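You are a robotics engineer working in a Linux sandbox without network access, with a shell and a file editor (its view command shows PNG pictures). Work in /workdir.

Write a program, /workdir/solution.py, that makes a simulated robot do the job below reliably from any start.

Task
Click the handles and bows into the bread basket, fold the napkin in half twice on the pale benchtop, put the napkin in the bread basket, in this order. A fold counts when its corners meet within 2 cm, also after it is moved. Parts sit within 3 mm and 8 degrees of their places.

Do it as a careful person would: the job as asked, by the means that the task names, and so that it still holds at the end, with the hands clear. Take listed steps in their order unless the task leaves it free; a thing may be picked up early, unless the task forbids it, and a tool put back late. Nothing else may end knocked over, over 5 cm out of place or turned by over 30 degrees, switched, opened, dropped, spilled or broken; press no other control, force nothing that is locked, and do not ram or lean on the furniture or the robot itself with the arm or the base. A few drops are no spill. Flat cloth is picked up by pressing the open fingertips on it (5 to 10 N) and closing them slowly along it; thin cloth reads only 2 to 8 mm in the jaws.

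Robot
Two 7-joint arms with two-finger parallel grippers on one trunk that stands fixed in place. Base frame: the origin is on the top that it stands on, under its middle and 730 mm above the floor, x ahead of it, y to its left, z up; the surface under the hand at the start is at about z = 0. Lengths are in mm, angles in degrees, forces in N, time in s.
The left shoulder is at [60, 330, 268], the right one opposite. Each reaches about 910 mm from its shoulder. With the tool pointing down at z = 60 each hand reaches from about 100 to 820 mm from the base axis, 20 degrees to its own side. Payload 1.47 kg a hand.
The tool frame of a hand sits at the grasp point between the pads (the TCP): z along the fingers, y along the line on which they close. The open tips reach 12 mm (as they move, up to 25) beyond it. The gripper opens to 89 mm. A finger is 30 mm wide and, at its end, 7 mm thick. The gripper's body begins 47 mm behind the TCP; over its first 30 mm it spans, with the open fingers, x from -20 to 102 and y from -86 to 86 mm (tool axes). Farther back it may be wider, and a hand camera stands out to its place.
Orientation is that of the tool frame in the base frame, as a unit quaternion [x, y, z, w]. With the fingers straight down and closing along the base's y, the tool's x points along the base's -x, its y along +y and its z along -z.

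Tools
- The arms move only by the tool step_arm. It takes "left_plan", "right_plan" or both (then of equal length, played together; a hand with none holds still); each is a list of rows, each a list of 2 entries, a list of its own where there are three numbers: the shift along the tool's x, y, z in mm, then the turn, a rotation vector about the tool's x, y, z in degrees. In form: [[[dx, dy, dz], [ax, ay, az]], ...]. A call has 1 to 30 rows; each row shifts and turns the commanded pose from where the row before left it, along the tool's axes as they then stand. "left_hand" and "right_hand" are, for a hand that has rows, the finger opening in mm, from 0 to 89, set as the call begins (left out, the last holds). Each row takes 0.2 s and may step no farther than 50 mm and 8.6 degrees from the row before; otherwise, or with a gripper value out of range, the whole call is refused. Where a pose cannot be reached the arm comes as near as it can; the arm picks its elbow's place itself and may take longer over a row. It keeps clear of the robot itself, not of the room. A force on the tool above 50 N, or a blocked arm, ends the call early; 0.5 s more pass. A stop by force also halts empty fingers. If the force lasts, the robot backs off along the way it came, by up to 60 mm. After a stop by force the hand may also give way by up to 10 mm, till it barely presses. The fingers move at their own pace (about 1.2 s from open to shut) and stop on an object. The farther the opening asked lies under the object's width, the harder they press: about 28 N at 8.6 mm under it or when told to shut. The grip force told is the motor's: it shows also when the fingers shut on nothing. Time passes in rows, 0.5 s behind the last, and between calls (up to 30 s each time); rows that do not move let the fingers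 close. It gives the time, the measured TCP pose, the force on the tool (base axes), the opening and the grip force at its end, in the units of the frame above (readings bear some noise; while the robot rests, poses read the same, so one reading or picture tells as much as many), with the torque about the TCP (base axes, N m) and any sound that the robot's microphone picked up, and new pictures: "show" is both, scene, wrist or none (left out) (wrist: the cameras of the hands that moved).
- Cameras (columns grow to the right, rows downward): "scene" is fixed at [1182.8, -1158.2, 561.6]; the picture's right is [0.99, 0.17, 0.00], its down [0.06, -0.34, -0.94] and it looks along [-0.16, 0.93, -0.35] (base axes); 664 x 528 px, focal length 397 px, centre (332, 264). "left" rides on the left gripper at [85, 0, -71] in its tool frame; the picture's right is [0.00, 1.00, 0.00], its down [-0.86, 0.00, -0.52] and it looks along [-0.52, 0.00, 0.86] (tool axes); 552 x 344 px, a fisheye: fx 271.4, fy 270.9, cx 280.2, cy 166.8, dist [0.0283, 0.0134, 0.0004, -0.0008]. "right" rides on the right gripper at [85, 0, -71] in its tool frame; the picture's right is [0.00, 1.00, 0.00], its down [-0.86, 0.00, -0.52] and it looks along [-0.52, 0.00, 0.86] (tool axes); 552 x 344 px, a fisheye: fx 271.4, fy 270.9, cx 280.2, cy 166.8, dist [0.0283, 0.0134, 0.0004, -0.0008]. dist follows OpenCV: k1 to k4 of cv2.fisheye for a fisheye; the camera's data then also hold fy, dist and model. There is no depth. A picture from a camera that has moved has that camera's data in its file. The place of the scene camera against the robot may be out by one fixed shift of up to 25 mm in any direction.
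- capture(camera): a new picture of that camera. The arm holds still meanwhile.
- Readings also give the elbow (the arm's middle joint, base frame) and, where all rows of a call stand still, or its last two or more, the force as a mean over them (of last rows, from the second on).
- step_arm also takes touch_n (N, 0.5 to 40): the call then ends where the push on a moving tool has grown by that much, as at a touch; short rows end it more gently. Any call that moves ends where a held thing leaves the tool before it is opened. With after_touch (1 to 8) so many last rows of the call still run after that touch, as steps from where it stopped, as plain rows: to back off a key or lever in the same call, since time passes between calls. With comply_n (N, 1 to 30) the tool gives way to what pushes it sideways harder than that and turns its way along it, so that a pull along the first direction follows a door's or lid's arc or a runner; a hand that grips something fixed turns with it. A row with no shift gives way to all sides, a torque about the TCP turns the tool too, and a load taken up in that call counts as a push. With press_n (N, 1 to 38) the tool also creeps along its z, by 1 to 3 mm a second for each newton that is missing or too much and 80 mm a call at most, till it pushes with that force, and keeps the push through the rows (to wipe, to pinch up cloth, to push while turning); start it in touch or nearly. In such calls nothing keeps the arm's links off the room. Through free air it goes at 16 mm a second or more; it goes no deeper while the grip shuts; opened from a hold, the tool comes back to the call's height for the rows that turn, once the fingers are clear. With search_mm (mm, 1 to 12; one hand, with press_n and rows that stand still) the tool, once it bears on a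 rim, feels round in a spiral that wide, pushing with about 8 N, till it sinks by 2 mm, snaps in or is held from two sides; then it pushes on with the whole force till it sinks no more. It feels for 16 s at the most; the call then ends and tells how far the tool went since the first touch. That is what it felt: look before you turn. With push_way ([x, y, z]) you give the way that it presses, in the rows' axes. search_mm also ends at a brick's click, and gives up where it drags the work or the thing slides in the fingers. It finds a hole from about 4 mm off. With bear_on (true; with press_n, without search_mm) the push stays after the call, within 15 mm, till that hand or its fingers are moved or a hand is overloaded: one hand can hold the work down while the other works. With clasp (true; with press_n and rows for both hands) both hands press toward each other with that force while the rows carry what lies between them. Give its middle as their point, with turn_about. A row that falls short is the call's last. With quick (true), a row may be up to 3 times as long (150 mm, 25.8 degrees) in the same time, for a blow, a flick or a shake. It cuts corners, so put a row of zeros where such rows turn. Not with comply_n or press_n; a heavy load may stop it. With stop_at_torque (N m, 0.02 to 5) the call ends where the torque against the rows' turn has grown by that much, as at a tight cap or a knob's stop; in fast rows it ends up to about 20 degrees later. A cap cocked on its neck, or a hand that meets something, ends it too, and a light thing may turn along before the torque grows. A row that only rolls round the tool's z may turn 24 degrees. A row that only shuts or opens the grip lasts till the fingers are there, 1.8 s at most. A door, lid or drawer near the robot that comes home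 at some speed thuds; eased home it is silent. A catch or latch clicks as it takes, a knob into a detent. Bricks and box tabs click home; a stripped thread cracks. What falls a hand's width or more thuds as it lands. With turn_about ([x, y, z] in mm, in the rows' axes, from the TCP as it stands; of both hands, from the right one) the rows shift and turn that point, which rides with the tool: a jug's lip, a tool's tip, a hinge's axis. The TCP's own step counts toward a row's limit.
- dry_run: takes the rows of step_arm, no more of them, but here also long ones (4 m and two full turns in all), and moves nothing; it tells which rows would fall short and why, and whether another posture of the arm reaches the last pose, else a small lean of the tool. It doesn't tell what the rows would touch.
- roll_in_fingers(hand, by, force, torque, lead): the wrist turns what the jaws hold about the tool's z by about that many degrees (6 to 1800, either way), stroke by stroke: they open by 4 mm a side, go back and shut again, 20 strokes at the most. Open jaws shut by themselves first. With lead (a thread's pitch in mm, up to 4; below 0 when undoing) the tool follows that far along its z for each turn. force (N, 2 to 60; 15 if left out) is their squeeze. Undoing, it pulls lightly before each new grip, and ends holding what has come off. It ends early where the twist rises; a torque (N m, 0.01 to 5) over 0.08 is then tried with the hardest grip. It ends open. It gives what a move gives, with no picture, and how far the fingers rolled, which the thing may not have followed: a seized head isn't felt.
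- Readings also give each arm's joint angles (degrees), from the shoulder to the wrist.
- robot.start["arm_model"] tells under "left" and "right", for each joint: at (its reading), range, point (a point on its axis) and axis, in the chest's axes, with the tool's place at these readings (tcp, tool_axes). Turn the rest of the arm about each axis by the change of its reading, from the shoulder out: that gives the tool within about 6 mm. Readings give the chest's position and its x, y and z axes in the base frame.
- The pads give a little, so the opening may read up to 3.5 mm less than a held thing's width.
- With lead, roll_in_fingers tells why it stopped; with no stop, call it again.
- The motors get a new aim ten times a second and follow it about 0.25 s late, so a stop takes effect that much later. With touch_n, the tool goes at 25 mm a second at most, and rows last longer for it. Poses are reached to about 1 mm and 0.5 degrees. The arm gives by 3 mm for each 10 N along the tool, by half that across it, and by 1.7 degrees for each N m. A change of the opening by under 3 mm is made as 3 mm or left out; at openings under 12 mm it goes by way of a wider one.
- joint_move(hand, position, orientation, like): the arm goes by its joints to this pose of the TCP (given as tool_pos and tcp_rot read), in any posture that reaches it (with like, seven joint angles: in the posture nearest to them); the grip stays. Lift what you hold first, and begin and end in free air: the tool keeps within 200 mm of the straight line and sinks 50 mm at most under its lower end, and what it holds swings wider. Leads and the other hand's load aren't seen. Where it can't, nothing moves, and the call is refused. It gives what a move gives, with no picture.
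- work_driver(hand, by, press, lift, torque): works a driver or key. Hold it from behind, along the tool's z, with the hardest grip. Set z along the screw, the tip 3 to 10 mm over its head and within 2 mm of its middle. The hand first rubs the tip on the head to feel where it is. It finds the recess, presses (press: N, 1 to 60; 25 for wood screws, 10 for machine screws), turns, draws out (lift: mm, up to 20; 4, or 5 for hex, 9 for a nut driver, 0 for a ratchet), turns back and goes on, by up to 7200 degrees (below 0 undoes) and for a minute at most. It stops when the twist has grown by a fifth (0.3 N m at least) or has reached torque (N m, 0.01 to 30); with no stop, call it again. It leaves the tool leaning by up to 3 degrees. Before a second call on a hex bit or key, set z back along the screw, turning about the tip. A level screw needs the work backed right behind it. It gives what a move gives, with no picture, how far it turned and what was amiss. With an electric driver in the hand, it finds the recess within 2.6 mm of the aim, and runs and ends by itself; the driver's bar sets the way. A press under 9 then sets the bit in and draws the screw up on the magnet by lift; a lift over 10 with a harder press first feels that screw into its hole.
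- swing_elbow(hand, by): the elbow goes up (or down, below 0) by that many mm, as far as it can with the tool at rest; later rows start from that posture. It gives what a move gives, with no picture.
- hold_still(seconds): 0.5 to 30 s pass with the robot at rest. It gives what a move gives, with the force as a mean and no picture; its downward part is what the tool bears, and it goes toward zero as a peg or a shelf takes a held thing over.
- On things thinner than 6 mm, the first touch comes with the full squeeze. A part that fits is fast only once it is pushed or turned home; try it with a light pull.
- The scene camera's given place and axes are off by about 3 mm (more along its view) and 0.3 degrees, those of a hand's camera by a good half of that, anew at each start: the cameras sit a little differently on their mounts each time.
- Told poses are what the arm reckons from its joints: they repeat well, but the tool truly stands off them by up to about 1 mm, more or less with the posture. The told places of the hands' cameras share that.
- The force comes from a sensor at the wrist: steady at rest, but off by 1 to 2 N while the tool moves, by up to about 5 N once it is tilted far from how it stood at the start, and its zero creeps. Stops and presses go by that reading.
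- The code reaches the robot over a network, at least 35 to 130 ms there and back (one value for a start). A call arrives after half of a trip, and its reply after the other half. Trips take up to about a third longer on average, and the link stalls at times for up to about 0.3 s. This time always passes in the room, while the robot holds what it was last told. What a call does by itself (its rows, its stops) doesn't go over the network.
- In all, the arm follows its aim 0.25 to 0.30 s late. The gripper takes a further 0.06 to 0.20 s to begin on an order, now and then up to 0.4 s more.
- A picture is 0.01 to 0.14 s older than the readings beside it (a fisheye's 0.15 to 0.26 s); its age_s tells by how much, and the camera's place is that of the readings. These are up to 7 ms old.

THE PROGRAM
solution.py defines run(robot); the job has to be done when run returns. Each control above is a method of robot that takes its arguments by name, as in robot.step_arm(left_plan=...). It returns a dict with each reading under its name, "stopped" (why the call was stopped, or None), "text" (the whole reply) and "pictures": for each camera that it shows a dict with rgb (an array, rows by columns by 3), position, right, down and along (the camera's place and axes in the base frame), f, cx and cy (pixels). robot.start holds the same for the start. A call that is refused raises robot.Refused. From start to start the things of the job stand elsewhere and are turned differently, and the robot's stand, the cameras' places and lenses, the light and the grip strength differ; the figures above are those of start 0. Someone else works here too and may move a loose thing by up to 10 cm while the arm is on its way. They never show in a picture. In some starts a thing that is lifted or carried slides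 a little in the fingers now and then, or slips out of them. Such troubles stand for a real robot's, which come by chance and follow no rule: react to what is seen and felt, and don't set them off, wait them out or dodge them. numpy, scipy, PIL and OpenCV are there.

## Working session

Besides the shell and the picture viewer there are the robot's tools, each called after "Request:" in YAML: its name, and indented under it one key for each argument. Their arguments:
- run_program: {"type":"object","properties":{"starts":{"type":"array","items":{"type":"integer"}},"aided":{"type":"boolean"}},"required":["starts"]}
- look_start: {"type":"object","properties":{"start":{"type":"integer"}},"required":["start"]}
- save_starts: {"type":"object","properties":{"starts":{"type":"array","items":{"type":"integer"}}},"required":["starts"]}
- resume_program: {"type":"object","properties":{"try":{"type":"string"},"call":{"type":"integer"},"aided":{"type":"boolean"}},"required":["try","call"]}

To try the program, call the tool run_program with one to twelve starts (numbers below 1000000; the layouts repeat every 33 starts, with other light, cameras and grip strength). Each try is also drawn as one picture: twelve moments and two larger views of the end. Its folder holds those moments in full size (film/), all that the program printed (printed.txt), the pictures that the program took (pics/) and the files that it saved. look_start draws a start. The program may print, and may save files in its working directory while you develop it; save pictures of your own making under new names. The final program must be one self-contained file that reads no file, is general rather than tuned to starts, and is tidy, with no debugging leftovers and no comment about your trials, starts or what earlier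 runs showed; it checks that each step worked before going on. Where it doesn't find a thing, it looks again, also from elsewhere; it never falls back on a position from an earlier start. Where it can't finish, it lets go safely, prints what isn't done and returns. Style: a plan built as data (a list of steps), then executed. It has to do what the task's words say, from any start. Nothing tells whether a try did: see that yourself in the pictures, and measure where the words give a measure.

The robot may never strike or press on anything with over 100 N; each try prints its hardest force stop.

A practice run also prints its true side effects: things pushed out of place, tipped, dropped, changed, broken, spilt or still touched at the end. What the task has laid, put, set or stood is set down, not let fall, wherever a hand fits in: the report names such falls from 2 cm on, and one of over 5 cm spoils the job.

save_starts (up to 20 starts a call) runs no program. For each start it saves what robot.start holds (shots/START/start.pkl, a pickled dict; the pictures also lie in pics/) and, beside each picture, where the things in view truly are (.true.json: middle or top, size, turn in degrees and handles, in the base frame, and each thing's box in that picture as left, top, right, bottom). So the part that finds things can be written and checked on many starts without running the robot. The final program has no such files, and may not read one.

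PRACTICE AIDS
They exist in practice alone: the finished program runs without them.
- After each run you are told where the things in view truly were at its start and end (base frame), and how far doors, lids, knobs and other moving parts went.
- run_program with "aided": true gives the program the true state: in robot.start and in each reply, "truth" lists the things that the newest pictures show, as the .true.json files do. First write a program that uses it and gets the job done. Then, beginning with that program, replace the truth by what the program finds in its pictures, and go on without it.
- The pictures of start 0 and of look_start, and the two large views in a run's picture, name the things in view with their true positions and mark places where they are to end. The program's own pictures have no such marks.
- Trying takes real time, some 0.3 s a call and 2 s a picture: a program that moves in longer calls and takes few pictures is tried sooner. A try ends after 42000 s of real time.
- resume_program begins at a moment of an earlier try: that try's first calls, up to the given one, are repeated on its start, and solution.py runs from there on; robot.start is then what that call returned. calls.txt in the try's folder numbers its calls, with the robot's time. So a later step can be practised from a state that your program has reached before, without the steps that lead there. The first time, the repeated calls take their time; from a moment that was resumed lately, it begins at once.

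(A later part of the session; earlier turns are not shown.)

```bash
cd /workdir && sed -n 1,520p src/m_napkin.py
```

```text
# ---------------------------------------------------------------- handling the napkin

NARROW_PINCH = 32         # takes the top layer
WIDE_PINCH = 58           # takes all layers
PLEAT = 1.4, 13           # what the jaws read on a pleat, at least and at most
NESTED = 3.5, 6           # the same on two pleats, one right inside the other
INSET = 16                # of a pinch at a corner: from one hem ...
LIP = 25                  # ... and from the hem that its ridge runs along
BROAD_LIP = 52            # leaves the corner flat, and a cuff that is heavy enough to fall open again
HEM_SPAN = 280            # between two hands that hold the ends of a hem
LONGEST_SPAN = 350
OPEN, TANGLED = 0.68, 0.28     # shares of its area that the napkin covers: at least, when it lies open, and at most, when tangled
# Ways of the hands, as depths from the bench's edge and heights. Drawn over the edge, a hem can't tuck under.
LAYING_OUT = [(130, 300), (70, 380), (-25, 350), (-25, 230), (90, 195), (240, 115), (287, 50)]
DANGLING = [(130, 370), (60, 370), (60, 320), (220, 160), (310, 50)]
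FOLDING = [(90, 200), (-25, 195), (-25, 132), (45, 118), (140, 52), (160, 36)]
# A way through the basket, as distances from its middle and heights.
OVER_THE_RIM = [(-160, 215), (-160, 150), (-90, 135), (-10, 105), (35, 55), (52, 40)]


class OutOfReach(Setback):
    """No way was found to begin a move, and nothing has been touched."""


class Pinch(NamedTuple):
    p: np.ndarray
    ridge: float          # heading of the pleat; it forms best along the weave
    width: float = NARROW_PINCH

    def poses(self):
        return [Pose(at_height(self.p, tip_depth(self.width)), pointing(self.ridge + flip)) for flip in (0, 180)]


class Hold(NamedTuple):
    """How the napkin hangs between both hands."""
    facings: dict         # of the hands' cameras, from the bench's length
    span: float


def tilted(pose, vector):
    """The pose turned about the shut fingertips."""
    tip = pose.to_base([0, 0, tip_depth(0)])
    return Pose(tip + turn(vector) @ (pose.p - tip), turn(vector) @ pose.R)


class NapkinWork:
    """Spreads the napkin, folds it twice and lays it in the basket."""

    def __init__(self, scene):
        self.scene, self.rig = scene, scene.rig
        self.left, self.right = self.rig.arms
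        self.cloth = self.hem = None
        self.loose = None                      # once it is folded: the heading of its loose corners
        self.made = []                         # the moves toward opening it, since it was last folded or shaken out
        self.spent = []                        # where the last hand let go while the other held on

    @property
    def free_arms(self):
        return [arm for arm in self.rig.arms if not arm.stays]

    @property
    def keeper(self):
        return next((arm for arm in self.rig.arms if arm.stays), None)

    def look(self, distance=420, shifts=in_a_row(-100, 0, 100)):
        """Finds the napkin as it lies now, with a hand that doesn't hold it; gives the views."""
        for place in self.scene.places(self.scene.napkin_at):
            with contextlib.suppress(Setback):
                views, target = [], place
                for _ in range(3):
                    views += self.rig.look(target, distance, shifts, self.free_arms)
                    self.cloth = Cloth(views, level(place, self.scene.yaw))
                    self.scene.napkin_at = place = at_height(self.cloth.middle, 0)
                    if self.keeper or not len(self.cloth.cut):
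                        break
                    target = at_height(place + self.cloth.cut[len(self.cloth.cut) // 2], 0) / 2
                return views
            if self.keeper:
                break
        raise Setback("the napkin is nowhere to be seen")

    def find_corners(self):
        """Looks at the napkin, and once more at each tip in front that fewer than two views show."""
        views, area = self.look(), self.scene.area
        if self.keeper and self.cloth.cover > OPEN:
            return []
        for tip in self.cloth.tips():
            patch = Plan(level(tip, 0), (40, 40), 10).points
            if area.to_own(tip)[1] < area.to_own(self.cloth.middle)[1] and sum(view.shows(patch) for view in views) < 2:
                with contextlib.suppress(Setback):
                    views += self.rig.look(tip, 330, in_a_row(-60, 60), self.free_arms)
        self.cloth = Cloth(views, self.cloth.plan.frame)
        return agreeing(views, self.cloth.plan.frame)

    # ---- pinching

    def gather(self, grips, width, to=0, push=7):
        """Presses the open fingertips on the cloth, draws them together and eases off."""
        rig = self.rig
        rig.play({arm: [STILL] for arm in grips}, opening=width)
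        rig.glide_all({arm: [pose.lifted_to(tip_depth(width) - 8)] for arm, pose in grips.items()}, stride=5, touch_n=4)
        rig.play({arm: [STILL] * 4 for arm in grips}, press_n=push)
        rig.play({arm: [STILL] * 2 for arm in grips}, opening=to, press_n=push)
        rig.glide_all({arm: [pose.lifted_to(arm.pose.p[2] + 9)] for arm, pose in grips.items()})

    def pinch(self, arm, pose, width):
        for wider in (0, 8, 16):
            self.rig.reach(arm, pose.shifted(35 * UP), opening=width + wider)
            self.gather({arm: pose}, width + wider)
            if PLEAT[0] <= arm.opening < PLEAT[1]:
                return
            self.let_go([arm], width, rise=20)
        raise Setback("the fingers did not get hold of the napkin")

    def pinch_both_layers(self, grips):
        """A pleat that is first gathered loosely takes the lower layer up with it."""
        self.gather(grips, 40, to=14)
        self.gather(grips, 44)

    def carry(self, paths, stride=22, **options):
        stopped = self.rig.glide_all(paths, stride=stride, **options)
        if min(arm.opening for arm in paths) < EMPTY:
            raise Setback("the napkin has left the fingers")
        if stopped and "touch_n" not in options:
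            raise Setback(f"the napkin could not be carried: {stopped}")

    def let_go(self, arms, opening=34, rise=70):
        for _ in range(3):
            self.rig.play({arm: [STILL] * 2 for arm in arms}, opening=opening)
            if min(arm.opening for arm in arms) > opening - 6:
                break
            self.rig.glide_all({arm: [arm.pose.shifted(8 * UP)] for arm in arms})
        self.rig.glide_all({arm: [arm.pose.shifted(-rise * arm.pose.R[:, 2])] for arm in arms}, stride=20)
        for arm in arms:
            arm.stays = False

    def put_down(self):
        """Gets the empty hands out of the way, lays whatever hangs from the fingers on the bench and lets go."""
        rig, area = self.rig, self.scene.area
        for arm in rig.arms:
            arm.stays = EMPTY < arm.opening < 15
        for arm in rig.arms:
            with contextlib.suppress(Setback):
                rig.park(arm)
        holding = [arm for arm in rig.arms if arm.stays]
        if holding:
            aside, depth, z = area.to_own(np.mean([arm.pose.p for arm in holding], 0))
            if z > 140 or depth < 20:
                self.scene.napkin_at = area.to_base([0, 160, 0])
                shift = area.R @ [np.clip(aside, -90, 90) - aside, 240 - depth, 0]
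                rig.glide_all({arm: [arm.pose.lifted_to(max(z, 240)), arm.pose.shifted(shift / 2).lifted_to(220)] for arm in holding}, stride=22)
                rig.glide_all({arm: [self.clear(arm.pose.shifted(shift / 2).lifted_to(60))] for arm in holding}, stride=5, touch_n=12)
            self.let_go(holding)

    def clear(self, pose):
        """The pose, raised till the hand touches nothing that stands on the bench."""
        return pose if self.fits([pose], 36) else self.clear(pose.shifted(8 * UP))

    def fits(self, poses, opening):
        """Whether the hand touches nothing in these poses but the bench or the basket's floor."""
        poses = [pose.lifted_to(max(pose.p[2], 35)) if self.scene.basket_gap(pose.p) < 0 else pose for pose in poses]
        return all(room(pose, opening, self.rig.boxes) > 5 for pose in poses)

    # ---- with one hand

    def take_single(self, pinches, route):
        """Takes the napkin at the handiest of some pinches, given with their costs; route yields ways on, with theirs."""
        def ways(pinch):
            for arm, pose in itertools.product(self.rig.arms, pinch.poses()):
                if self.fits([pose], pinch.width) and np.isfinite(arm.strain(pose)):
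                    yield from cheapest((cost + arm.strain(pose.lifted_to(LOW_TRAVEL_Z), pose, *onward), (arm, pinch, pose, onward))
                                        for cost, onward in route(arm, pose) if self.fits(between(pose, *onward), 30))[:1]

        for _, (arm, pinch, pose, onward) in best_first(pinches, ways):
            if self.rig.try_travel(arm, pose, *onward):
                self.pinch(arm, pose, pinch.width)
                return arm, onward
        raise OutOfReach("no hand can take the napkin where it lies")

    def draw_out(self, ends):
        """Draws a bundle by its nearest end to where both hands get at it, no part of it past the bench's edge, and holds on."""
        area = self.scene.area
        front = area.to_own(self.cloth.outline)[:, 1].min()

        def route(arm, pose):
            depth = max(50, area.to_own(pose.p)[1] - front + 25)
            for (cost, aside), twist in itertools.product(enumerate((125, 70)), (0, 45, -45)):
                end = Pose(area.to_base([aside * arm.side, depth, 50]), turn([0, 0, twist]) @ pose.R)
                yield 2 * cost + abs(twist) / 45, [pose.lifted_to(65), end]

        pinches = [(area.to_own(end.p)[1] / 25 + end.doubt / 3, end.pinch(self.cloth.middle)) for end in ends]
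        arm, onward = self.take_single(pinches, route)
        self.carry({arm: onward})
        self.scene.napkin_at = onward[1].p + 150 * unit(onward[0].p - onward[1].p)
        arm.stays, self.spent = True, []

    def draw_aside(self, corners):
        """Draws the open napkin by a front corner, away from what keeps a hand off the other one."""
        area = self.scene.area

        def goal(p):
            return area.to_base([135 * np.sign(area.to_own(p)[0]), 55, 45])

        pinches = [corner_pinch(corner, corner.p - np.sign(area.to_own(corner.p)[0]) * area.R[:, 0])
                   for corner in corners if corner.score > 0.94 and area.to_own(corner.p)[1] < 90]
        pinches = [(-apart(pinch.p, goal(pinch.p)) / 5, pinch) for pinch in pinches if abs(area.to_own(pinch.p)[0]) < 115]
        arm, onward = self.take_single(pinches, lambda arm, pose: [(0, [pose.lifted_to(45), Pose(goal(pose.p), pose.R)])])
        self.lay({arm: onward}, 1)

    def dangle(self, ends):
        """Hangs the napkin from its top layer alone, so that tangles fall out, draws it out on the bench and holds on."""
        def route(arm, pose):
            facing = heading(-pose.R[:, 0]) - self.scene.yaw
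            for span, twist in itertools.product((200, 40), (0, 90, -90)):
                yield (200 - span) / 100 + abs(twist) / 45, [pose.lifted_to(300), *self.track(arm, facing + twist, -span / 2, DANGLING[:3]),
                                                             *self.track(arm, facing + twist, span, DANGLING[3:])]

        def cost(end):
            return end.doubt if self.loose is None else abs(wrap(heading(end.p - self.cloth.middle) - self.loose)) / 10

        pinches = [(cost(end), end.pinch(self.cloth.middle, deeper=25)) for end in ends]
        arm, onward = self.take_single(pinches + [(15, self.cloth.pinch_near(self.cloth.middle))], route)
        self.loose, self.made, self.scene.napkin_at = None, [], self.scene.area.to_base([0, 170, 0])
        self.carry({arm: onward}, stride=18)
        arm.stays, self.spent = True, []

    def peel(self, corner):
        """Lifts the top corner off the folded napkin, turning it as a page; gives a pinch for the corner that it has bared."""
        area = self.scene.area
        side = np.sign(area.R[:, 0] @ (corner.p - self.cloth.middle))
        pinch = corner_pinch(corner, corner.p - side * area.R[:, 0], INSET + 3, BROAD_LIP)

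        def route(arm, pose):
            for twist in (142, 100, 60) if arm.side != side else ():
                yield -twist / 20, [pose.lifted_to(70), *(Pose(at_height(pose.p + share * area.R @ [-103 * side, 80, 0], 70),
                                                               turn([0, 0, twist * side * share]) @ pose.R) for share in (0.5, 1))]

        arm, onward = self.take_single([(0, pinch)], route)
        self.loose = None
        self.carry({arm: onward})
        arm.stays = True
        return pinch

    # ---- with both hands

    def eased(self, arm, pose, axis):
        """The pose, leant about an axis as far as eases the arm; upright where the fingertips are near the bench."""
        leant = {lean: tilted(pose, lean * axis) for lean in (range(-45, 46, 15) if pose.p[2] > 40 else [0])}
        return next(best_first([(2 + (lean / 28) ** 2, lean) for lean in leant],
                               lambda lean: [(min(arm.strain(leant[lean]), 1e3) - 2, leant[lean])]))[1]

    def track(self, arm, facing, span, stops):
        """A hand's poses through some depths and heights over the work area."""
        area = self.scene.area
        poses = [area.carrying(Pose(np.array([arm.side * span / 2, depth, z]), pointing(facing))) for depth, z in stops]
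        return [self.clear(self.eased(arm, pose, area.R[:, 0])) for pose in poses]

    def abreast(self, hold, stops):
        return {arm: self.track(arm, hold.facings[arm], hold.span, stops) for arm in self.rig.arms}

    def ways_abreast(self, grips, stops, wrings):
        """Yields the costs, paths and holds with which both hands can go from some grips through some stops."""
        arms = self.rig.arms
        left, right = (grips[arm][0].p for arm in arms)
        twist, span, middle = wrap(self.scene.yaw - heading(left - right)), apart(left, right), (left + right) / 2
        centre, halfway = at_height((middle + self.scene.area.to_base([0, stops[0][0], 0])) / 2, 0), turn([0, 0, twist / 2])

        def ways(option):
            arm, pose, wring = option
            facing = 90 * round(wrap(heading(-pose.R[:, 0]) + twist - self.scene.yaw) / 90) + wring
            path = [pose, pose.lifted_to(LOW_TRAVEL_Z), Pose(centre + halfway @ at_height(pose.p - middle, 200), halfway @ pose.R),
                    *self.track(arm, facing, span - abs(wring) / 6, stops[:1]), *self.track(arm, facing, max(span, 260), stops[1:])]
            return [(arm.strain(*path), (abs(wring) / 20, path, facing))]

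        options = [[(abs(wring) / 20, (arm, pose, wring)) for pose in grips[arm] for wring in wrings
                    if self.fits([pose], NARROW_PINCH) and np.isfinite(arm.strain(pose))] for arm in arms]
        if abs(twist) < 135 and all(options):
            for pair in itertools.product(*(itertools.islice(best_first(some, ways), 2) for some in options)):
                costs, paths, facings = zip(*(found for _, found in pair))
                yield sum(costs) + self.rig.strain(dict(zip(arms, paths))), dict(zip(arms, paths)), Hold(dict(zip(arms, facings)), span)

    def take_pair(self, choices, stops, wrings=(0,)):
        """Takes the napkin with both hands and lifts it. Each choice gives a cost and the pinches of the hands that are free."""
        rig = self.rig

        def ways(pinches):
            self.left.stays = self.right.stays = False
            grips = {arm: pinches[arm].poses() if arm in pinches else [arm.pose] for arm in rig.arms}
            return [(cost, (paths, hold, pinches)) for cost, paths, hold in self.ways_abreast(grips, stops, wrings) if cost < 30]

        def stand_over(arm, path):
            arm.stays = False
            arm.stays = any(rig.try_travel(arm, path[0].shifted(aside * arm.side * way(self.scene.yaw)).lifted_to(110), path[0].lifted_to(110),
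                                           onward=path) for aside in (0, 70, 140))
            if arm.stays:
                rig.reach(arm, path[0].lifted_to(110))
            return arm.stays

        keepers = [arm.stays for arm in rig.arms]
        for _, (paths, hold, pinches) in itertools.islice(best_first(choices, ways), 6):
            for order in itertools.permutations(sorted(pinches, key=lambda arm: arm.parked)):
                self.left.stays, self.right.stays = keepers
                if all(stand_over(arm, paths[arm]) for arm in order) and rig.can_glide({arm: path[:4] for arm, path in paths.items()}):
                    for arm in order:
                        self.pinch(arm, paths[arm][0], pinches[arm].width)
                    self.left.stays = self.right.stays = False
                    self.carry({arm: path[1:4] for arm, path in paths.items()}, stride=20)
                    return hold
        self.left.stays, self.right.stays = keepers
        raise OutOfReach("the two hands do not get at the napkin")

    def draw_taut(self, hold, stop, span, stride):
        """Draws the hands apart, to a span at the most, till the napkin pulls; gives the hold as it is then."""
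        self.carry(self.abreast(hold._replace(span=span), [stop]), stride=stride, touch_n=4)
        return hold._replace(span=(self.left.pose.p - self.right.pose.p) @ self.scene.area.R[:, 0])

    def hang(self, choices, lip=LIP):
        """Hangs the napkin taut between both hands and draws it onto the bench."""
        stops = [(depth - (lip - LIP) * (depth > 200), z) for depth, z in LAYING_OUT]
        hold = self.take_pair(choices, stops, wrings=(0, 90, -90))
        self.loose, self.scene.napkin_at = None, self.scene.area.to_base([0, 170, 0])
        hold = self.draw_taut(hold, stops[0], LONGEST_SPAN, stride=5)
        self.carry(self.abreast(hold._replace(span=hold.span - 6), stops[1:]))

    def hang_by_hem(self, hem):
        pinches = [corner_pinch(corner, other.p, INSET, BROAD_LIP) for corner, other in (hem, hem[::-1])]
        self.hang([(0, dict(zip(self.rig.arms, pinches)))], BROAD_LIP)
        self.let_go(self.rig.arms, 45)

    def unfold(self, corners):
        """Hangs the folded napkin from two neighbouring corners of its top layers."""
        if len(corners) == 2:
            self.hang_by_hem(corners)
        else:
            pinch = self.peel(corners[0])
            with contextlib.suppress(OutOfReach):
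                self.hang([(0, {self.rig.other(self.keeper): pinch})], BROAD_LIP)
            self.put_down()

    def hang_by_pair(self, pairs):
        """The hand with the thinner pleat holds on."""
        self.hang([(cost, dict(zip(self.rig.arms, pair))) for cost, pair in pairs])
        self.hand_over(max(self.rig.arms, key=lambda arm: arm.opening))

    def hang_by_side(self, pairs):
        """A cuff along a side falls out only once that side hangs down."""
        self.hang_by_pair([(cost, (a, b)) for cost, (a, b) in pairs if abs(wrap(heading(a.p - b.p) - self.scene.yaw, 180)) > 50])

    def hang_on(self, pinches):
        keeper = self.keeper
        self.hang([(cost, {self.rig.other(keeper): pinch}) for cost, pinch in pinches])
        self.hand_over(keeper)

    def hand_over(self, giver):
        self.spent = [giver.pose.p]
        self.let_go([giver], 45)
        self.rig.other(giver).stays = True

    # ---- steps

    def next_moves(self, corners):
        """The moves that may open the napkin further as it lies, the best first, each with its arguments."""
        cover, ends = self.cloth.cover, loose_ends(self.cloth, corners, self.scene.area)
        hangs = [move for move in self.made if move in (self.hang_by_hem, self.hang_by_pair, self.hang_by_side, self.hang_on)]
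        is_open = cover > OPEN
        stuck = len(hangs) >= (12 if is_open else 6 if cover > TANGLED else 1)
        if self.keeper:
            return [(self.hang_on, [] if is_open or stuck else next_pinches(ends, self.keeper.pose.p, self.spent)), (self.put_down,)]
        neighbours, others = pinch_pairs(ends, is_open)
        if stuck:
            moves = []
        elif is_open:
            promising = self.hem and (flat_behind(self.cloth, self.hem) or hangs[-1:] != [self.hang_by_hem])
            moves = [(promising, self.hang_by_hem, self.hem),
                     (self.draw_aside not in self.made[-2:], self.draw_aside, corners),
                     (len(hangs) > 2 and {self.hang_on, self.hang_by_side}.isdisjoint(hangs[-2:]), self.hang_by_side, neighbours),
                     (self.hem, self.hang_by_hem, self.hem),
                     (True, self.hang_by_pair, neighbours + others)]
        elif self.loose is not None:
            moves = [(self.scene.basket_gap(self.cloth.middle) > 0, self.unfold, self.loose_corners())]
        else:
            moves = [(True, self.hang_by_pair, neighbours),
                     (self.draw_out not in self.made[-2:], self.draw_out, ends),
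                     (True, self.hang_by_pair, others)]
        return [move for fitting, *move in moves if fitting] + [(self.dangle, ends)]

    def spread(self):
        """Hangs the napkin from corner after corner, till it has hung from a straight hem and shows the opposite one straight."""
        self.scene.forget_heap()
        self.rig.flip_cost = 6
        for _ in range(12):
            corners = self.find_corners()
            self.hem = front_hem(self.cloth, corners, self.scene.yaw) if self.cloth.cover > OPEN else None
            straight = [move in (self.hang_by_hem, self.unfold) for move in [None] + self.made]
            if self.hem and flat_behind(self.cloth, self.hem) and all(straight[-1 if is_neat(self.hem) else -3:]):
                return
            for move, *arguments in self.next_moves(corners):
                with contextlib.suppress(OutOfReach):
                    move(*arguments)
                    self.made.append(move)
                    break
            else:
                break
        self.hem = None

    def check_spread(self):
        if not self.hem:
            raise Setback("the napkin would not open out")

    def fold(self, hold):
        """Draws the line that the napkin hangs from taut, so that the halves fall flat together, and lays them on their side."""
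        self.scene.napkin_at = self.scene.area.to_base([0, 95, 0])
        self.lay(self.abreast(self.draw_taut(hold, FOLDING[0], hold.span + 16, stride=1), FOLDING[1:]), 2)

    def fold_once(self):
        """Lifts the napkin by the ends of its centre line."""
        self.made = []
        ends = [self.cloth.centre_line_end(*corners) for corners in (self.hem, self.hem[::-1])]
        pinches = [Pinch(p, heading(ends[0] - ends[1])) for p in ends]
        hold = self.take_pair([(0, dict(zip(self.rig.arms, pinches)))], FOLDING)
        self.loose = self.scene.yaw - 90
        self.fold(hold)

    def way_across(self, middle, span, front, wring):
        """How both hands come to a line across the strip, lift it by that and turn abreast; with the hold that they then have.

        The hand behind turns by the wring less than the line does, for its wrist may not get round."""
        paths, facings = {}, {arm: 90 + 90 * arm.side - front.side * wring * (arm is not front) for arm in self.rig.arms}
        hold = Hold(facings, span - wring / 6)
        for arm, side in ((front, -1), (self.rig.other(front), 1)):
            pose = middle.carrying(Pose(np.array([0, side * span / 2, tip_depth(40)]), pointing(-90 * side)))
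            halfway = Pose(turned(middle, [0, 0, 45 * front.side]).to_base([0, side * hold.span / 2, 200]),
                           turn([0, 0, front.side * (45 - wring / 2 * (side > 0))]) @ pose.R)
            paths[arm] = [pose.shifted(100 * arm.side * middle.R[:, 0] + 20 * pose.R[:, 0]).lifted_to(LOW_TRAVEL_Z), pose.lifted_to(85), pose,
                          pose.lifted_to(195), halfway, *self.track(arm, facings[arm], hold.span, FOLDING)]
        return paths, hold

    def stand_across(self, middle, span):
        """Brings both hands to either side of a line across the strip; gives the one in front, a way on for both and their hold."""
        rig = self.rig

        def ways(option):
            paths, hold = self.way_across(middle, span, *option)
            return [(rig.strain(paths), (option[0], paths, hold))]

        options = [(wring / 15, (front, wring)) for front in rig.arms for wring in (0, 30, 45, 60, 75, 90)]
        for _, (front, paths, hold) in itertools.islice(best_first(options, ways), 6):
            with contextlib.suppress(Setback):
                if rig.try_travel(front, paths[front][0], onward=paths[front]):
                    rig.reach(front, paths[front][0])
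                    rig.swing_to(rig.other(front), *paths[rig.other(front)])
                    if rig.can_glide(paths):
                        return front, paths, hold
        raise OutOfReach("the two hands do not get at the strip")

    def smooth(self, middle):
        """Presses the shut fingers on the strip to both sides of a pleat and draws that out."""
        rig = self.rig

        def poses(aside, z):
            return {arm: [Pose(middle.to_base([arm.side * aside, 0, z or arm.pose.p[2]]), arm.pose.R)] for arm in rig.arms}

        rig.glide_all({arm: [arm.pose.shifted(92 * arm.side * middle.R[:, 0])] + pose for arm, pose in poses(92, 45).items()}, opening=0)
        rig.glide_all(poses(92, tip_depth(0) - 8), stride=5, touch_n=4)
        rig.play({arm: [STILL] * 4 for arm in rig.arms}, press_n=4)
        rig.glide_all(poses(144, None), stride=10, press_n=4)
        rig.glide_all(poses(144, LOW_TRAVEL_Z))

    def fold_again(self):
        """The same across the middle of the strip, once the hand at the hems feels both layers."""
        rig = self.rig
        for _ in range(5):
            strip, size = self.cloth.rectangle(self.scene.yaw)
            hems, crease = (self.cloth.halfway(strip.to_base([0, side * (size[1] / 2 - 25), 0]), heading(strip.R[:, 0])) for side in (-1, 1))
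            middle = level(at_height((hems + crease) / 2, 0), heading(crease - hems) - 90)
            front, paths, hold = self.stand_across(middle, size[1] - 23)
            rig.glide_all({arm: [path[1], path[2].lifted_to(45)] for arm, path in paths.items()}, opening=40)
            self.pinch_both_layers({arm: path[2] for arm, path in paths.items()})
            if self.has_both_layers(front):
                break
            self.let_go(rig.arms, rise=45)
            self.smooth(middle)
            self.check_strip()
        else:
            raise Setback("the fingers did not get hold of both layers")
        self.carry({arm: path[3:6] for arm, path in paths.items()}, stride=15)
        self.loose = self.scene.yaw - 90 + 45 * front.side
        self.fold(hold)
        rig.glide_all({arm: [arm.pose.shifted(60 * arm.side * self.scene.area.R[:, 0]).lifted_to(LOW_TRAVEL_Z)] for arm in paths})

    def has_both_layers(self, front):
        return NESTED[0] <= front.opening < NESTED[1] and self.rig.other(front).opening < NESTED[1]

    def put_in_basket(self):
        """Takes the folded napkin by its last fold and draws it into the basket over the front rim."""
        self.scene.find_basket()
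        self.look(330, in_a_row(-60, 60))
        square, size = self.cloth.rectangle(self.scene.yaw + 90)
        line = self.scene.basket.carrying(level([0, 0, 0], 90))
        pinch = Pinch(square.to_base([size[0] / 2 - 27, 0, 0]), heading(square.R[:, 1]), WIDE_PINCH)

        def route(arm, pose):
            grip = Pose(np.zeros(3), square.R.T @ pose.R)
            yield 0, [pose.lifted_to(190), *(line.carrying(grip.shifted([x, 0, z] - 15 * grip.R[:, 0])) for x, z in OVER_THE_RIM)]

        arm, onward = self.take_single([(0, pinch)], route)
        self.scene.napkin_at = line.p
        self.lay({arm: onward}, 3)

    def lay(self, paths, pause):
        """Carries the hanging napkin along some paths, lets it come to rest after some of their poses, and lets go."""
        self.carry({arm: path[:pause] for arm, path in paths.items()}, stride=15)
        self.rig.play({arm: [STILL] * 3 for arm in paths})
        self.carry({arm: path[pause:] for arm, path in paths.items()}, stride=15)
        self.let_go(list(paths))

    def loose_corners(self):
        """Of the rectangle that the folded napkin fills; the left one first."""
        frame, size = self.cloth.rectangle(self.scene.yaw)
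        outward = [np.array([x, y, 0]) for x in (1, -1) for y in (-1, 1)]
```

```bash
cd /workdir && sed -n 520,640p src/m_napkin.py && cat src/e_napsee.py
```

```text
        outward = [np.array([x, y, 0]) for x in (1, -1) for y in (-1, 1)]
        return [Corner(frame.to_base(out * at_height(size, 0) / 2), heading(-frame.R @ out), 0, 1)
                for out in outward if unit(frame.R @ out) @ way(self.loose) > 0.6]

    def check_shape(self, length):
        """Makes sure that the napkin lies as a full rectangle: a layer out of line enlarges it or leaves a notch at the loose corners."""
        self.look(330, in_a_row(-60, 60))
        size = self.cloth.rectangle(self.scene.yaw)[1]
        notch = max(apart(corner.p, self.cloth.outline).min() for corner in self.loose_corners())
        shares = size / [length, NAPKIN / 2]
        if shares.min() < 0.96 or shares.max() > 1.085 or notch > 11 or self.cloth.area < 0.88 * size.prod():
            raise Setback(f"the layers do not lie in line: the napkin measures {size.round()}, with a notch of {notch:.0f}")

    def check_strip(self):
        self.check_shape(NAPKIN)

    def check_square(self):
        self.check_shape(NAPKIN / 2)

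    def check_in_basket(self):
        self.scene.find_basket()
        self.check_square()
        if self.scene.basket_gap(self.cloth.outline).max() > -10:
            raise Setback("the napkin is not well inside the basket")


# ---------------------------------------------------------------- choosing where to take the napkin

class End(NamedTuple):
    """A corner of the napkin, or a tip of its outline that may hide one."""
    p: np.ndarray
    doubt: float
    corner: Corner = None
    tip_pinch: Pinch = None

    def pinch(self, toward, deeper=0):
        return corner_pinch(self.corner, toward, INSET + deeper, LIP + deeper) if self.corner else self.tip_pinch


def corner_pinch(corner, toward, inset=INSET, lip=LIP):
    """The pinch has its ridge along the hem that leads toward a place."""
    side = 1 if wrap(heading(toward - corner.p) - corner.inward) > 0 else -1
    along, inward = corner.inward + 45 * side, corner.inward - 45 * side
    return Pinch(corner.p + inset * way(along) + lip * way(inward), along)


def loose_ends(cloth, corners, area):
    ends = [End(corner.p, 100 * max(0, 0.975 - corner.score), corner) for corner in corners[:4]]
    ends += [End(p, 9, None, cloth.pinch_near(p)) for p in cloth.tips() if all(apart(p, end.p) > 50 for end in ends)]
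    return [end for end in ends if area.to_own(end.pinch(cloth.middle).p)[1] > 15]


def pinch_pairs(ends, is_open):
    """Pairs of pinches with their costs: those at what seem to be neighbouring corners, and the others.

    A bundle has opposite corners at its two ends, and their neighbours along its sides."""
    neighbours, others = [], []
    for a, b in itertools.permutations(ends, 2):
        alike = a.corner and b.corner and a.corner.parity == b.corner.parity
        least, most = (190, 335) if is_open else (110, 255)
        if apart(a.p, b.p) > least:
            (others if alike or apart(a.p, b.p) > most else neighbours).append((a.doubt + b.doubt, (a.pinch(b.p), b.pinch(a.p))))
    return neighbours, [(cost + 15, pair) for cost, pair in others]


def next_pinches(ends, held, spent):
    """Pinches, with their costs, for a hand to join the one that holds on.

    After a hang, a corner lies free at the far end; a bundle that has been drawn out has them along its sides."""
    def cost(end):
        far = min(apart(end.p, p) for p in [held] + spent)
        if spent:
            return end.doubt + max(0, HEM_SPAN - far) / 15 if far > 80 and apart(end.p, held) > 160 else np.inf
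        return end.doubt + 15 * (far > 235) if far > 110 else np.inf

    return [(cost(end), end.pinch(held)) for end in ends]


def front_hem(cloth, corners, yaw):
    """The left and the right corner, as seen from the bulk of the cloth, of the hem in front, if that lies straight."""
    for left, right in itertools.permutations(corners, 2):
        along = heading(left.p - right.p)
        if (abs(apart(left.p, right.p) - NAPKIN) < 24 and min(left.score, right.score) > 0.92
                and max(abs(wrap(left.inward - along - 135)), abs(wrap(right.inward - along - 45)), abs(wrap(along - yaw)) / 2) < 20
                and apart(np.linspace(left.p, right.p, 20)[:, None], cloth.outline).min(1).max() < 25):
            return left, right
    return None


def is_neat(hem):
    """Whether neither corner of a hem curls up."""
    left, right = hem
    return left.parity != right.parity and apart(left.p, right.p) > NAPKIN - 3 and min(left.score, right.score) > 0.95


def flat_behind(cloth, hem):
    """Whether a good half of the napkin lies flat and whole behind a hem."""
    left, right = (corner.p for corner in hem)
    frame, half = level((left + right) / 2, heading(left - right)), apart(left, right) / 2
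    rim = frame.to_base([(side * half, depth, 0) for side in (1, -1) for depth in range(0, 220, 20)] + [(x, 0, 0) for x in range(-120, 121, 40)])
    return cloth.cover > 0.8 and half > NAPKIN / 2 - 6 and apart(rim[:, None], cloth.outline).min(1).max() < 18

# ---------------------------------------------------------------- seeing the napkin

NAPKIN = 306              # its side
CHECKS = 32               # of its gingham, along a side
CHECK = NAPKIN / CHECKS


class Corner(NamedTuple):
    p: np.ndarray
    inward: float         # heading of the line that halves it
    parity: int           # neighbouring corners differ in it
    score: float


class Cloth:
    """The napkin's outline and corners, as some views show them."""

    def __init__(self, views, frame, size=(620, 620), cell=1.5):
        self.plan = plan = Plan(frame.lifted_to(2), size, cell)
        rgb, self.seen = plan.draw(views)
        blue = blur(log_ratio(rgb, 2, 0), 0.7)
        dots = np.where(plan.grow(self.seen, -4), blur(blue, 2.5 / cell) - blur(blue, 7 / cell), 0)
        lit = rgb.sum(-1) > 0.22 * np.median(rgb.sum(-1)[self.seen])
        dots = lit & (dots > 0.07) & (blue > np.median(blue[self.seen]) + 0.05) & (log_ratio(rgb, 2, 1) > -0.05)
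        dots &= ~plan.grow(log_ratio(rgb, 0, 1) > np.median(log_ratio(rgb, 0, 1)[self.seen]) + 0.3, 7)
        core = largest(plan.grow(plan.grow(plan.grow(dots, 14), -26), 12))
        if core.sum() * cell ** 2 < 6000:
            raise Setback("the napkin is not in view")
        ring = plan.grow(core, 45) & ~plan.grow(core, 20) & self.seen & lit
        bench, dark = np.median(blue[ring]), np.percentile(blue[core], 88)
        self.tone = np.where(self.seen & lit & plan.grow(core, 25), (blue - bench) / (dark - bench), 0).clip(0, 1.1)
        pale = np.percentile(self.tone[plan.grow(core, -5)], 12)
        mask = largest(plan.grow(plan.grow((self.tone > max(0.55 * pale, 0.07)) | core, -3), 3))
        self.mask = ndimage.binary_fill_holes(plan.grow(plan.grow(mask, 8), -8))
        contour = max(cv2.findContours(self.mask.astype(np.uint8), cv2.RETR_EXTERNAL, cv2.CHAIN_APPROX_NONE)[0], key=len)
        self.outline = plan.place(contour[:, 0])
        self.area = self.mask.sum() * cell ** 2
        self.cover = self.area / NAPKIN ** 2
        self.middle = plan.points[self.mask].mean(0)
        unseen = plan.grow(~np.pad(self.seen[1:-1, 1:-1], 1), 8)
        self.cut = self.outline[self.values(unseen, self.outline) > 0]      # where the views end before the napkin does

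    def values(self, image, points):
        column, row = np.moveaxis(self.plan.index(points), -1, 0)
        return ndimage.map_coordinates(image.astype(float), [row, column], order=1)

    def count_checks(self, start, end):
        """Points along the weave, and a count that goes up by one with each check and is whole on the lines between them."""
        along = np.arange(apart(start, end))
        band = level(start, heading(end - start)).to_base(np.dstack(np.broadcast_arrays(along[:, None], np.arange(-9, 10), 0)))
        tone = self.values(self.tone, band).mean(1)[5:-5]
        wave = (tone - ndimage.gaussian_filter1d(tone, CHECK)) * np.exp(-1j * np.pi * along[5:-5] / CHECK)
        phase = np.unwrap(np.angle(ndimage.gaussian_filter1d(wave, CHECK, mode="constant")))
        return band[:, 9], along / CHECK + np.pad(phase[7:-7], 12, mode="edge") / np.pi + 0.5

    def centre_line_end(self, corner, neighbour):
        """The point of the centre line, by the count of the checks, near the side that leaves a hem at this corner."""
        along = unit(neighbour.p - corner.p)
        depth = np.cross(UP, along) * np.sign(np.cross(along, way(corner.inward))[2])
        rim = self.outline[apart(self.outline, corner.p + NAPKIN / 2 * depth).argmin()]
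        start = corner.p + 22 * along
        points, count = self.count_checks(start, start + 190 * unit(at_height(rim - corner.p, 0)))
        return points[np.abs(count - round(count[0]) - CHECKS / 2).argmin()]

    def halfway(self, point, yaw):
        """The point on the line between checks that halves the napkin along a heading through a point."""
        line = point + np.outer(range(-200, 200), way(yaw))
        points, count = self.count_checks(*line[self.values(self.mask, line) > 0.5][[0, -1]])
        return points[np.abs(count - round(count[[0, -1]].mean())).argmin()]

    def tips(self):
        """The points of the outline that jut out."""
        reach = apart(self.outline, self.middle)
        return self.outline[reach == ndimage.maximum_filter1d(reach, 60, mode="wrap")]

    def rectangle(self, yaw):
        """The pose and size of the tightest rectangle round the napkin, with its x axis near a heading."""
        def extent(angle):
            own = level([0, 0, 0], angle).to_own(self.outline)[:, :2]
            return np.percentile(own, 4, 0), np.percentile(own, 96, 0)

        angle = min(yaw + np.arange(-45, 45, 0.5), key=lambda angle: np.subtract(*extent(angle)).prod())
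        low, high = extent(angle)
        return level(turn([0, 0, angle]) @ at_height((low + high) / 2, 0), angle), high - low

    def pinch_near(self, point):
        """A pinch near a point of the rim, with its ridge along the weave; where there is room, well clear of all hems."""
        for depth in (40, 22):
            inner = self.plan.points[self.plan.grow(self.mask, -depth)]
            if len(inner):
                p = inner[apart(inner, point).argmin()]
                if apart(p, point) < 1.7 * depth:
                    break
        down, across = np.gradient(blur(self.tone, 1))
        near = apart(self.plan.points, p) < 22
        weave = np.degrees(np.angle(((across + 1j * down)[near] ** 4).sum())) / 4 + heading(self.plan.frame.R[:, 0])
        rim = heading(self.outline[apart(self.outline, p).argmin()] - p) + 90
        return Pinch(at_height(p, 0), rim + wrap(weave - rim, 90))

    def corners(self):
        """The places where the outline and the checks look like a corner of the napkin, best first."""
        plan, reach = self.plan, round(30 / self.plan.cell)
        image = (np.sqrt(self.tone) * 0.5 + self.mask * 0.25 + self.tone * 0.25).astype(np.float32)
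        x, y = np.meshgrid(*[np.arange(-reach, reach + 1) * plan.cell] * 2)
        best, kind = np.zeros(image.shape, np.float32), np.zeros(image.shape + (2,), int)
        padded = np.pad(image, reach)
        for angle, phases in itertools.product(range(0, 360, 8), itertools.product((0, 1), (0, 1))):
            sides = [x * way(angle + a)[0] + y * way(angle + a)[1] for a in (-45, 45)]
            a, b = ((side // CHECK + phase + 1) % 2 for side, phase in zip(sides, phases))
            model = blur((0.5 + 0.1 * (a + b) + 0.3 * a * b) * (sides[0] > 0) * (sides[1] > 0), 1.6 / plan.cell)
            weight = np.exp(-(np.hypot(sides[0] - 6, sides[1] - 6) / 21) ** 4).astype(np.float32)
            weight /= weight.sum()
            model = model - (model * weight).sum()
            if phases == (0, 0):
                mean = cv2.matchTemplate(padded, weight, cv2.TM_CCORR)
                spread = np.sqrt(np.maximum(cv2.matchTemplate(padded ** 2, weight, cv2.TM_CCORR) - mean ** 2, 0.01))
            match = cv2.matchTemplate(padded, model * weight, cv2.TM_CCORR) / spread / np.sqrt((model ** 2 * weight).sum())
            kind[match > best] = angle, sum(phases) % 2
            best = np.maximum(best, match)
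        best[~plan.grow(plan.grow(self.seen, -10) & self.mask, 8)] = 0
        peaks = np.argwhere((best == ndimage.maximum_filter(best, 2 * reach + 1)) & (best > 0.7))
        found = [Corner(plan.points[r, c], heading(plan.frame.R[:, 0]) + kind[r, c, 0], kind[r, c, 1], best[r, c]) for r, c in peaks]
        return sorted(found, key=lambda corner: -corner.score)


def meeting(eyes, points):
    """The point nearest to the lines from some eyes through some points, and how far it misses them."""
    across = [np.eye(3) - np.outer(ray, ray) for ray in unit(np.array(points) - eyes)]
    p = np.linalg.solve(sum(across), sum(A @ eye for A, eye in zip(across, eyes)))
    return p, max(norm(A @ (p - eye)) for A, eye in zip(across, eyes))


def cloth_height(views, p):
    """How high the cloth lies at a place: there its checks agree best between the views."""
    patch = Plan(level(at_height(p, 0), 0), (28, 28), 1).points

    def likeness(z):
        images = [log_ratio(view.sample(patch + z * UP), 2, 0).ravel() for view in views if view.shows(patch + z * UP)]
        matches = [unit(a - a.mean()) @ unit(b - b.mean()) for a, b in itertools.combinations(images, 2)]
        return np.mean(matches or [-1])

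    return max(range(-4, 40), key=likeness)


def agreeing(views, frame, size=(620, 620)):
    """The corners that two or more views show at the same place; the cleanest and flattest first."""
    sightings, found = [], []
    for view in views:
        with contextlib.suppress(Setback):
            sightings += [(corner, view.eye.p) for corner in Cloth([view], frame, size).corners()]
    for first, _ in sorted(sightings, key=lambda sighting: -sighting[0].score):
        same = [(corner, eye) for corner, eye in sightings if corner.parity == first.parity
                and corner.score > first.score - 0.05 and abs(wrap(corner.inward - first.inward)) < 20 and apart(corner.p, first.p) < 18]
        if len(same) > 1 and all(apart(first.p, corner.p) > 25 for corner in found):
            corners, eyes = zip(*same)
            p, miss = meeting(np.array(eyes), [corner.p for corner in corners])
            inward = first.inward + np.mean([wrap(corner.inward - first.inward) for corner in corners])
            score = np.mean([corner.score for corner in corners]) - 0.004 * max(0, p[2] - 5)
            if miss < 4 and score > 0.9:
                bulk = cloth_height(views, p + 40 * way(inward))
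                found.append(Corner(at_height(p, 0), inward, first.parity, score - 0.003 * max(0, bulk - 9)))
    return sorted(found, key=lambda corner: -corner.score)
```

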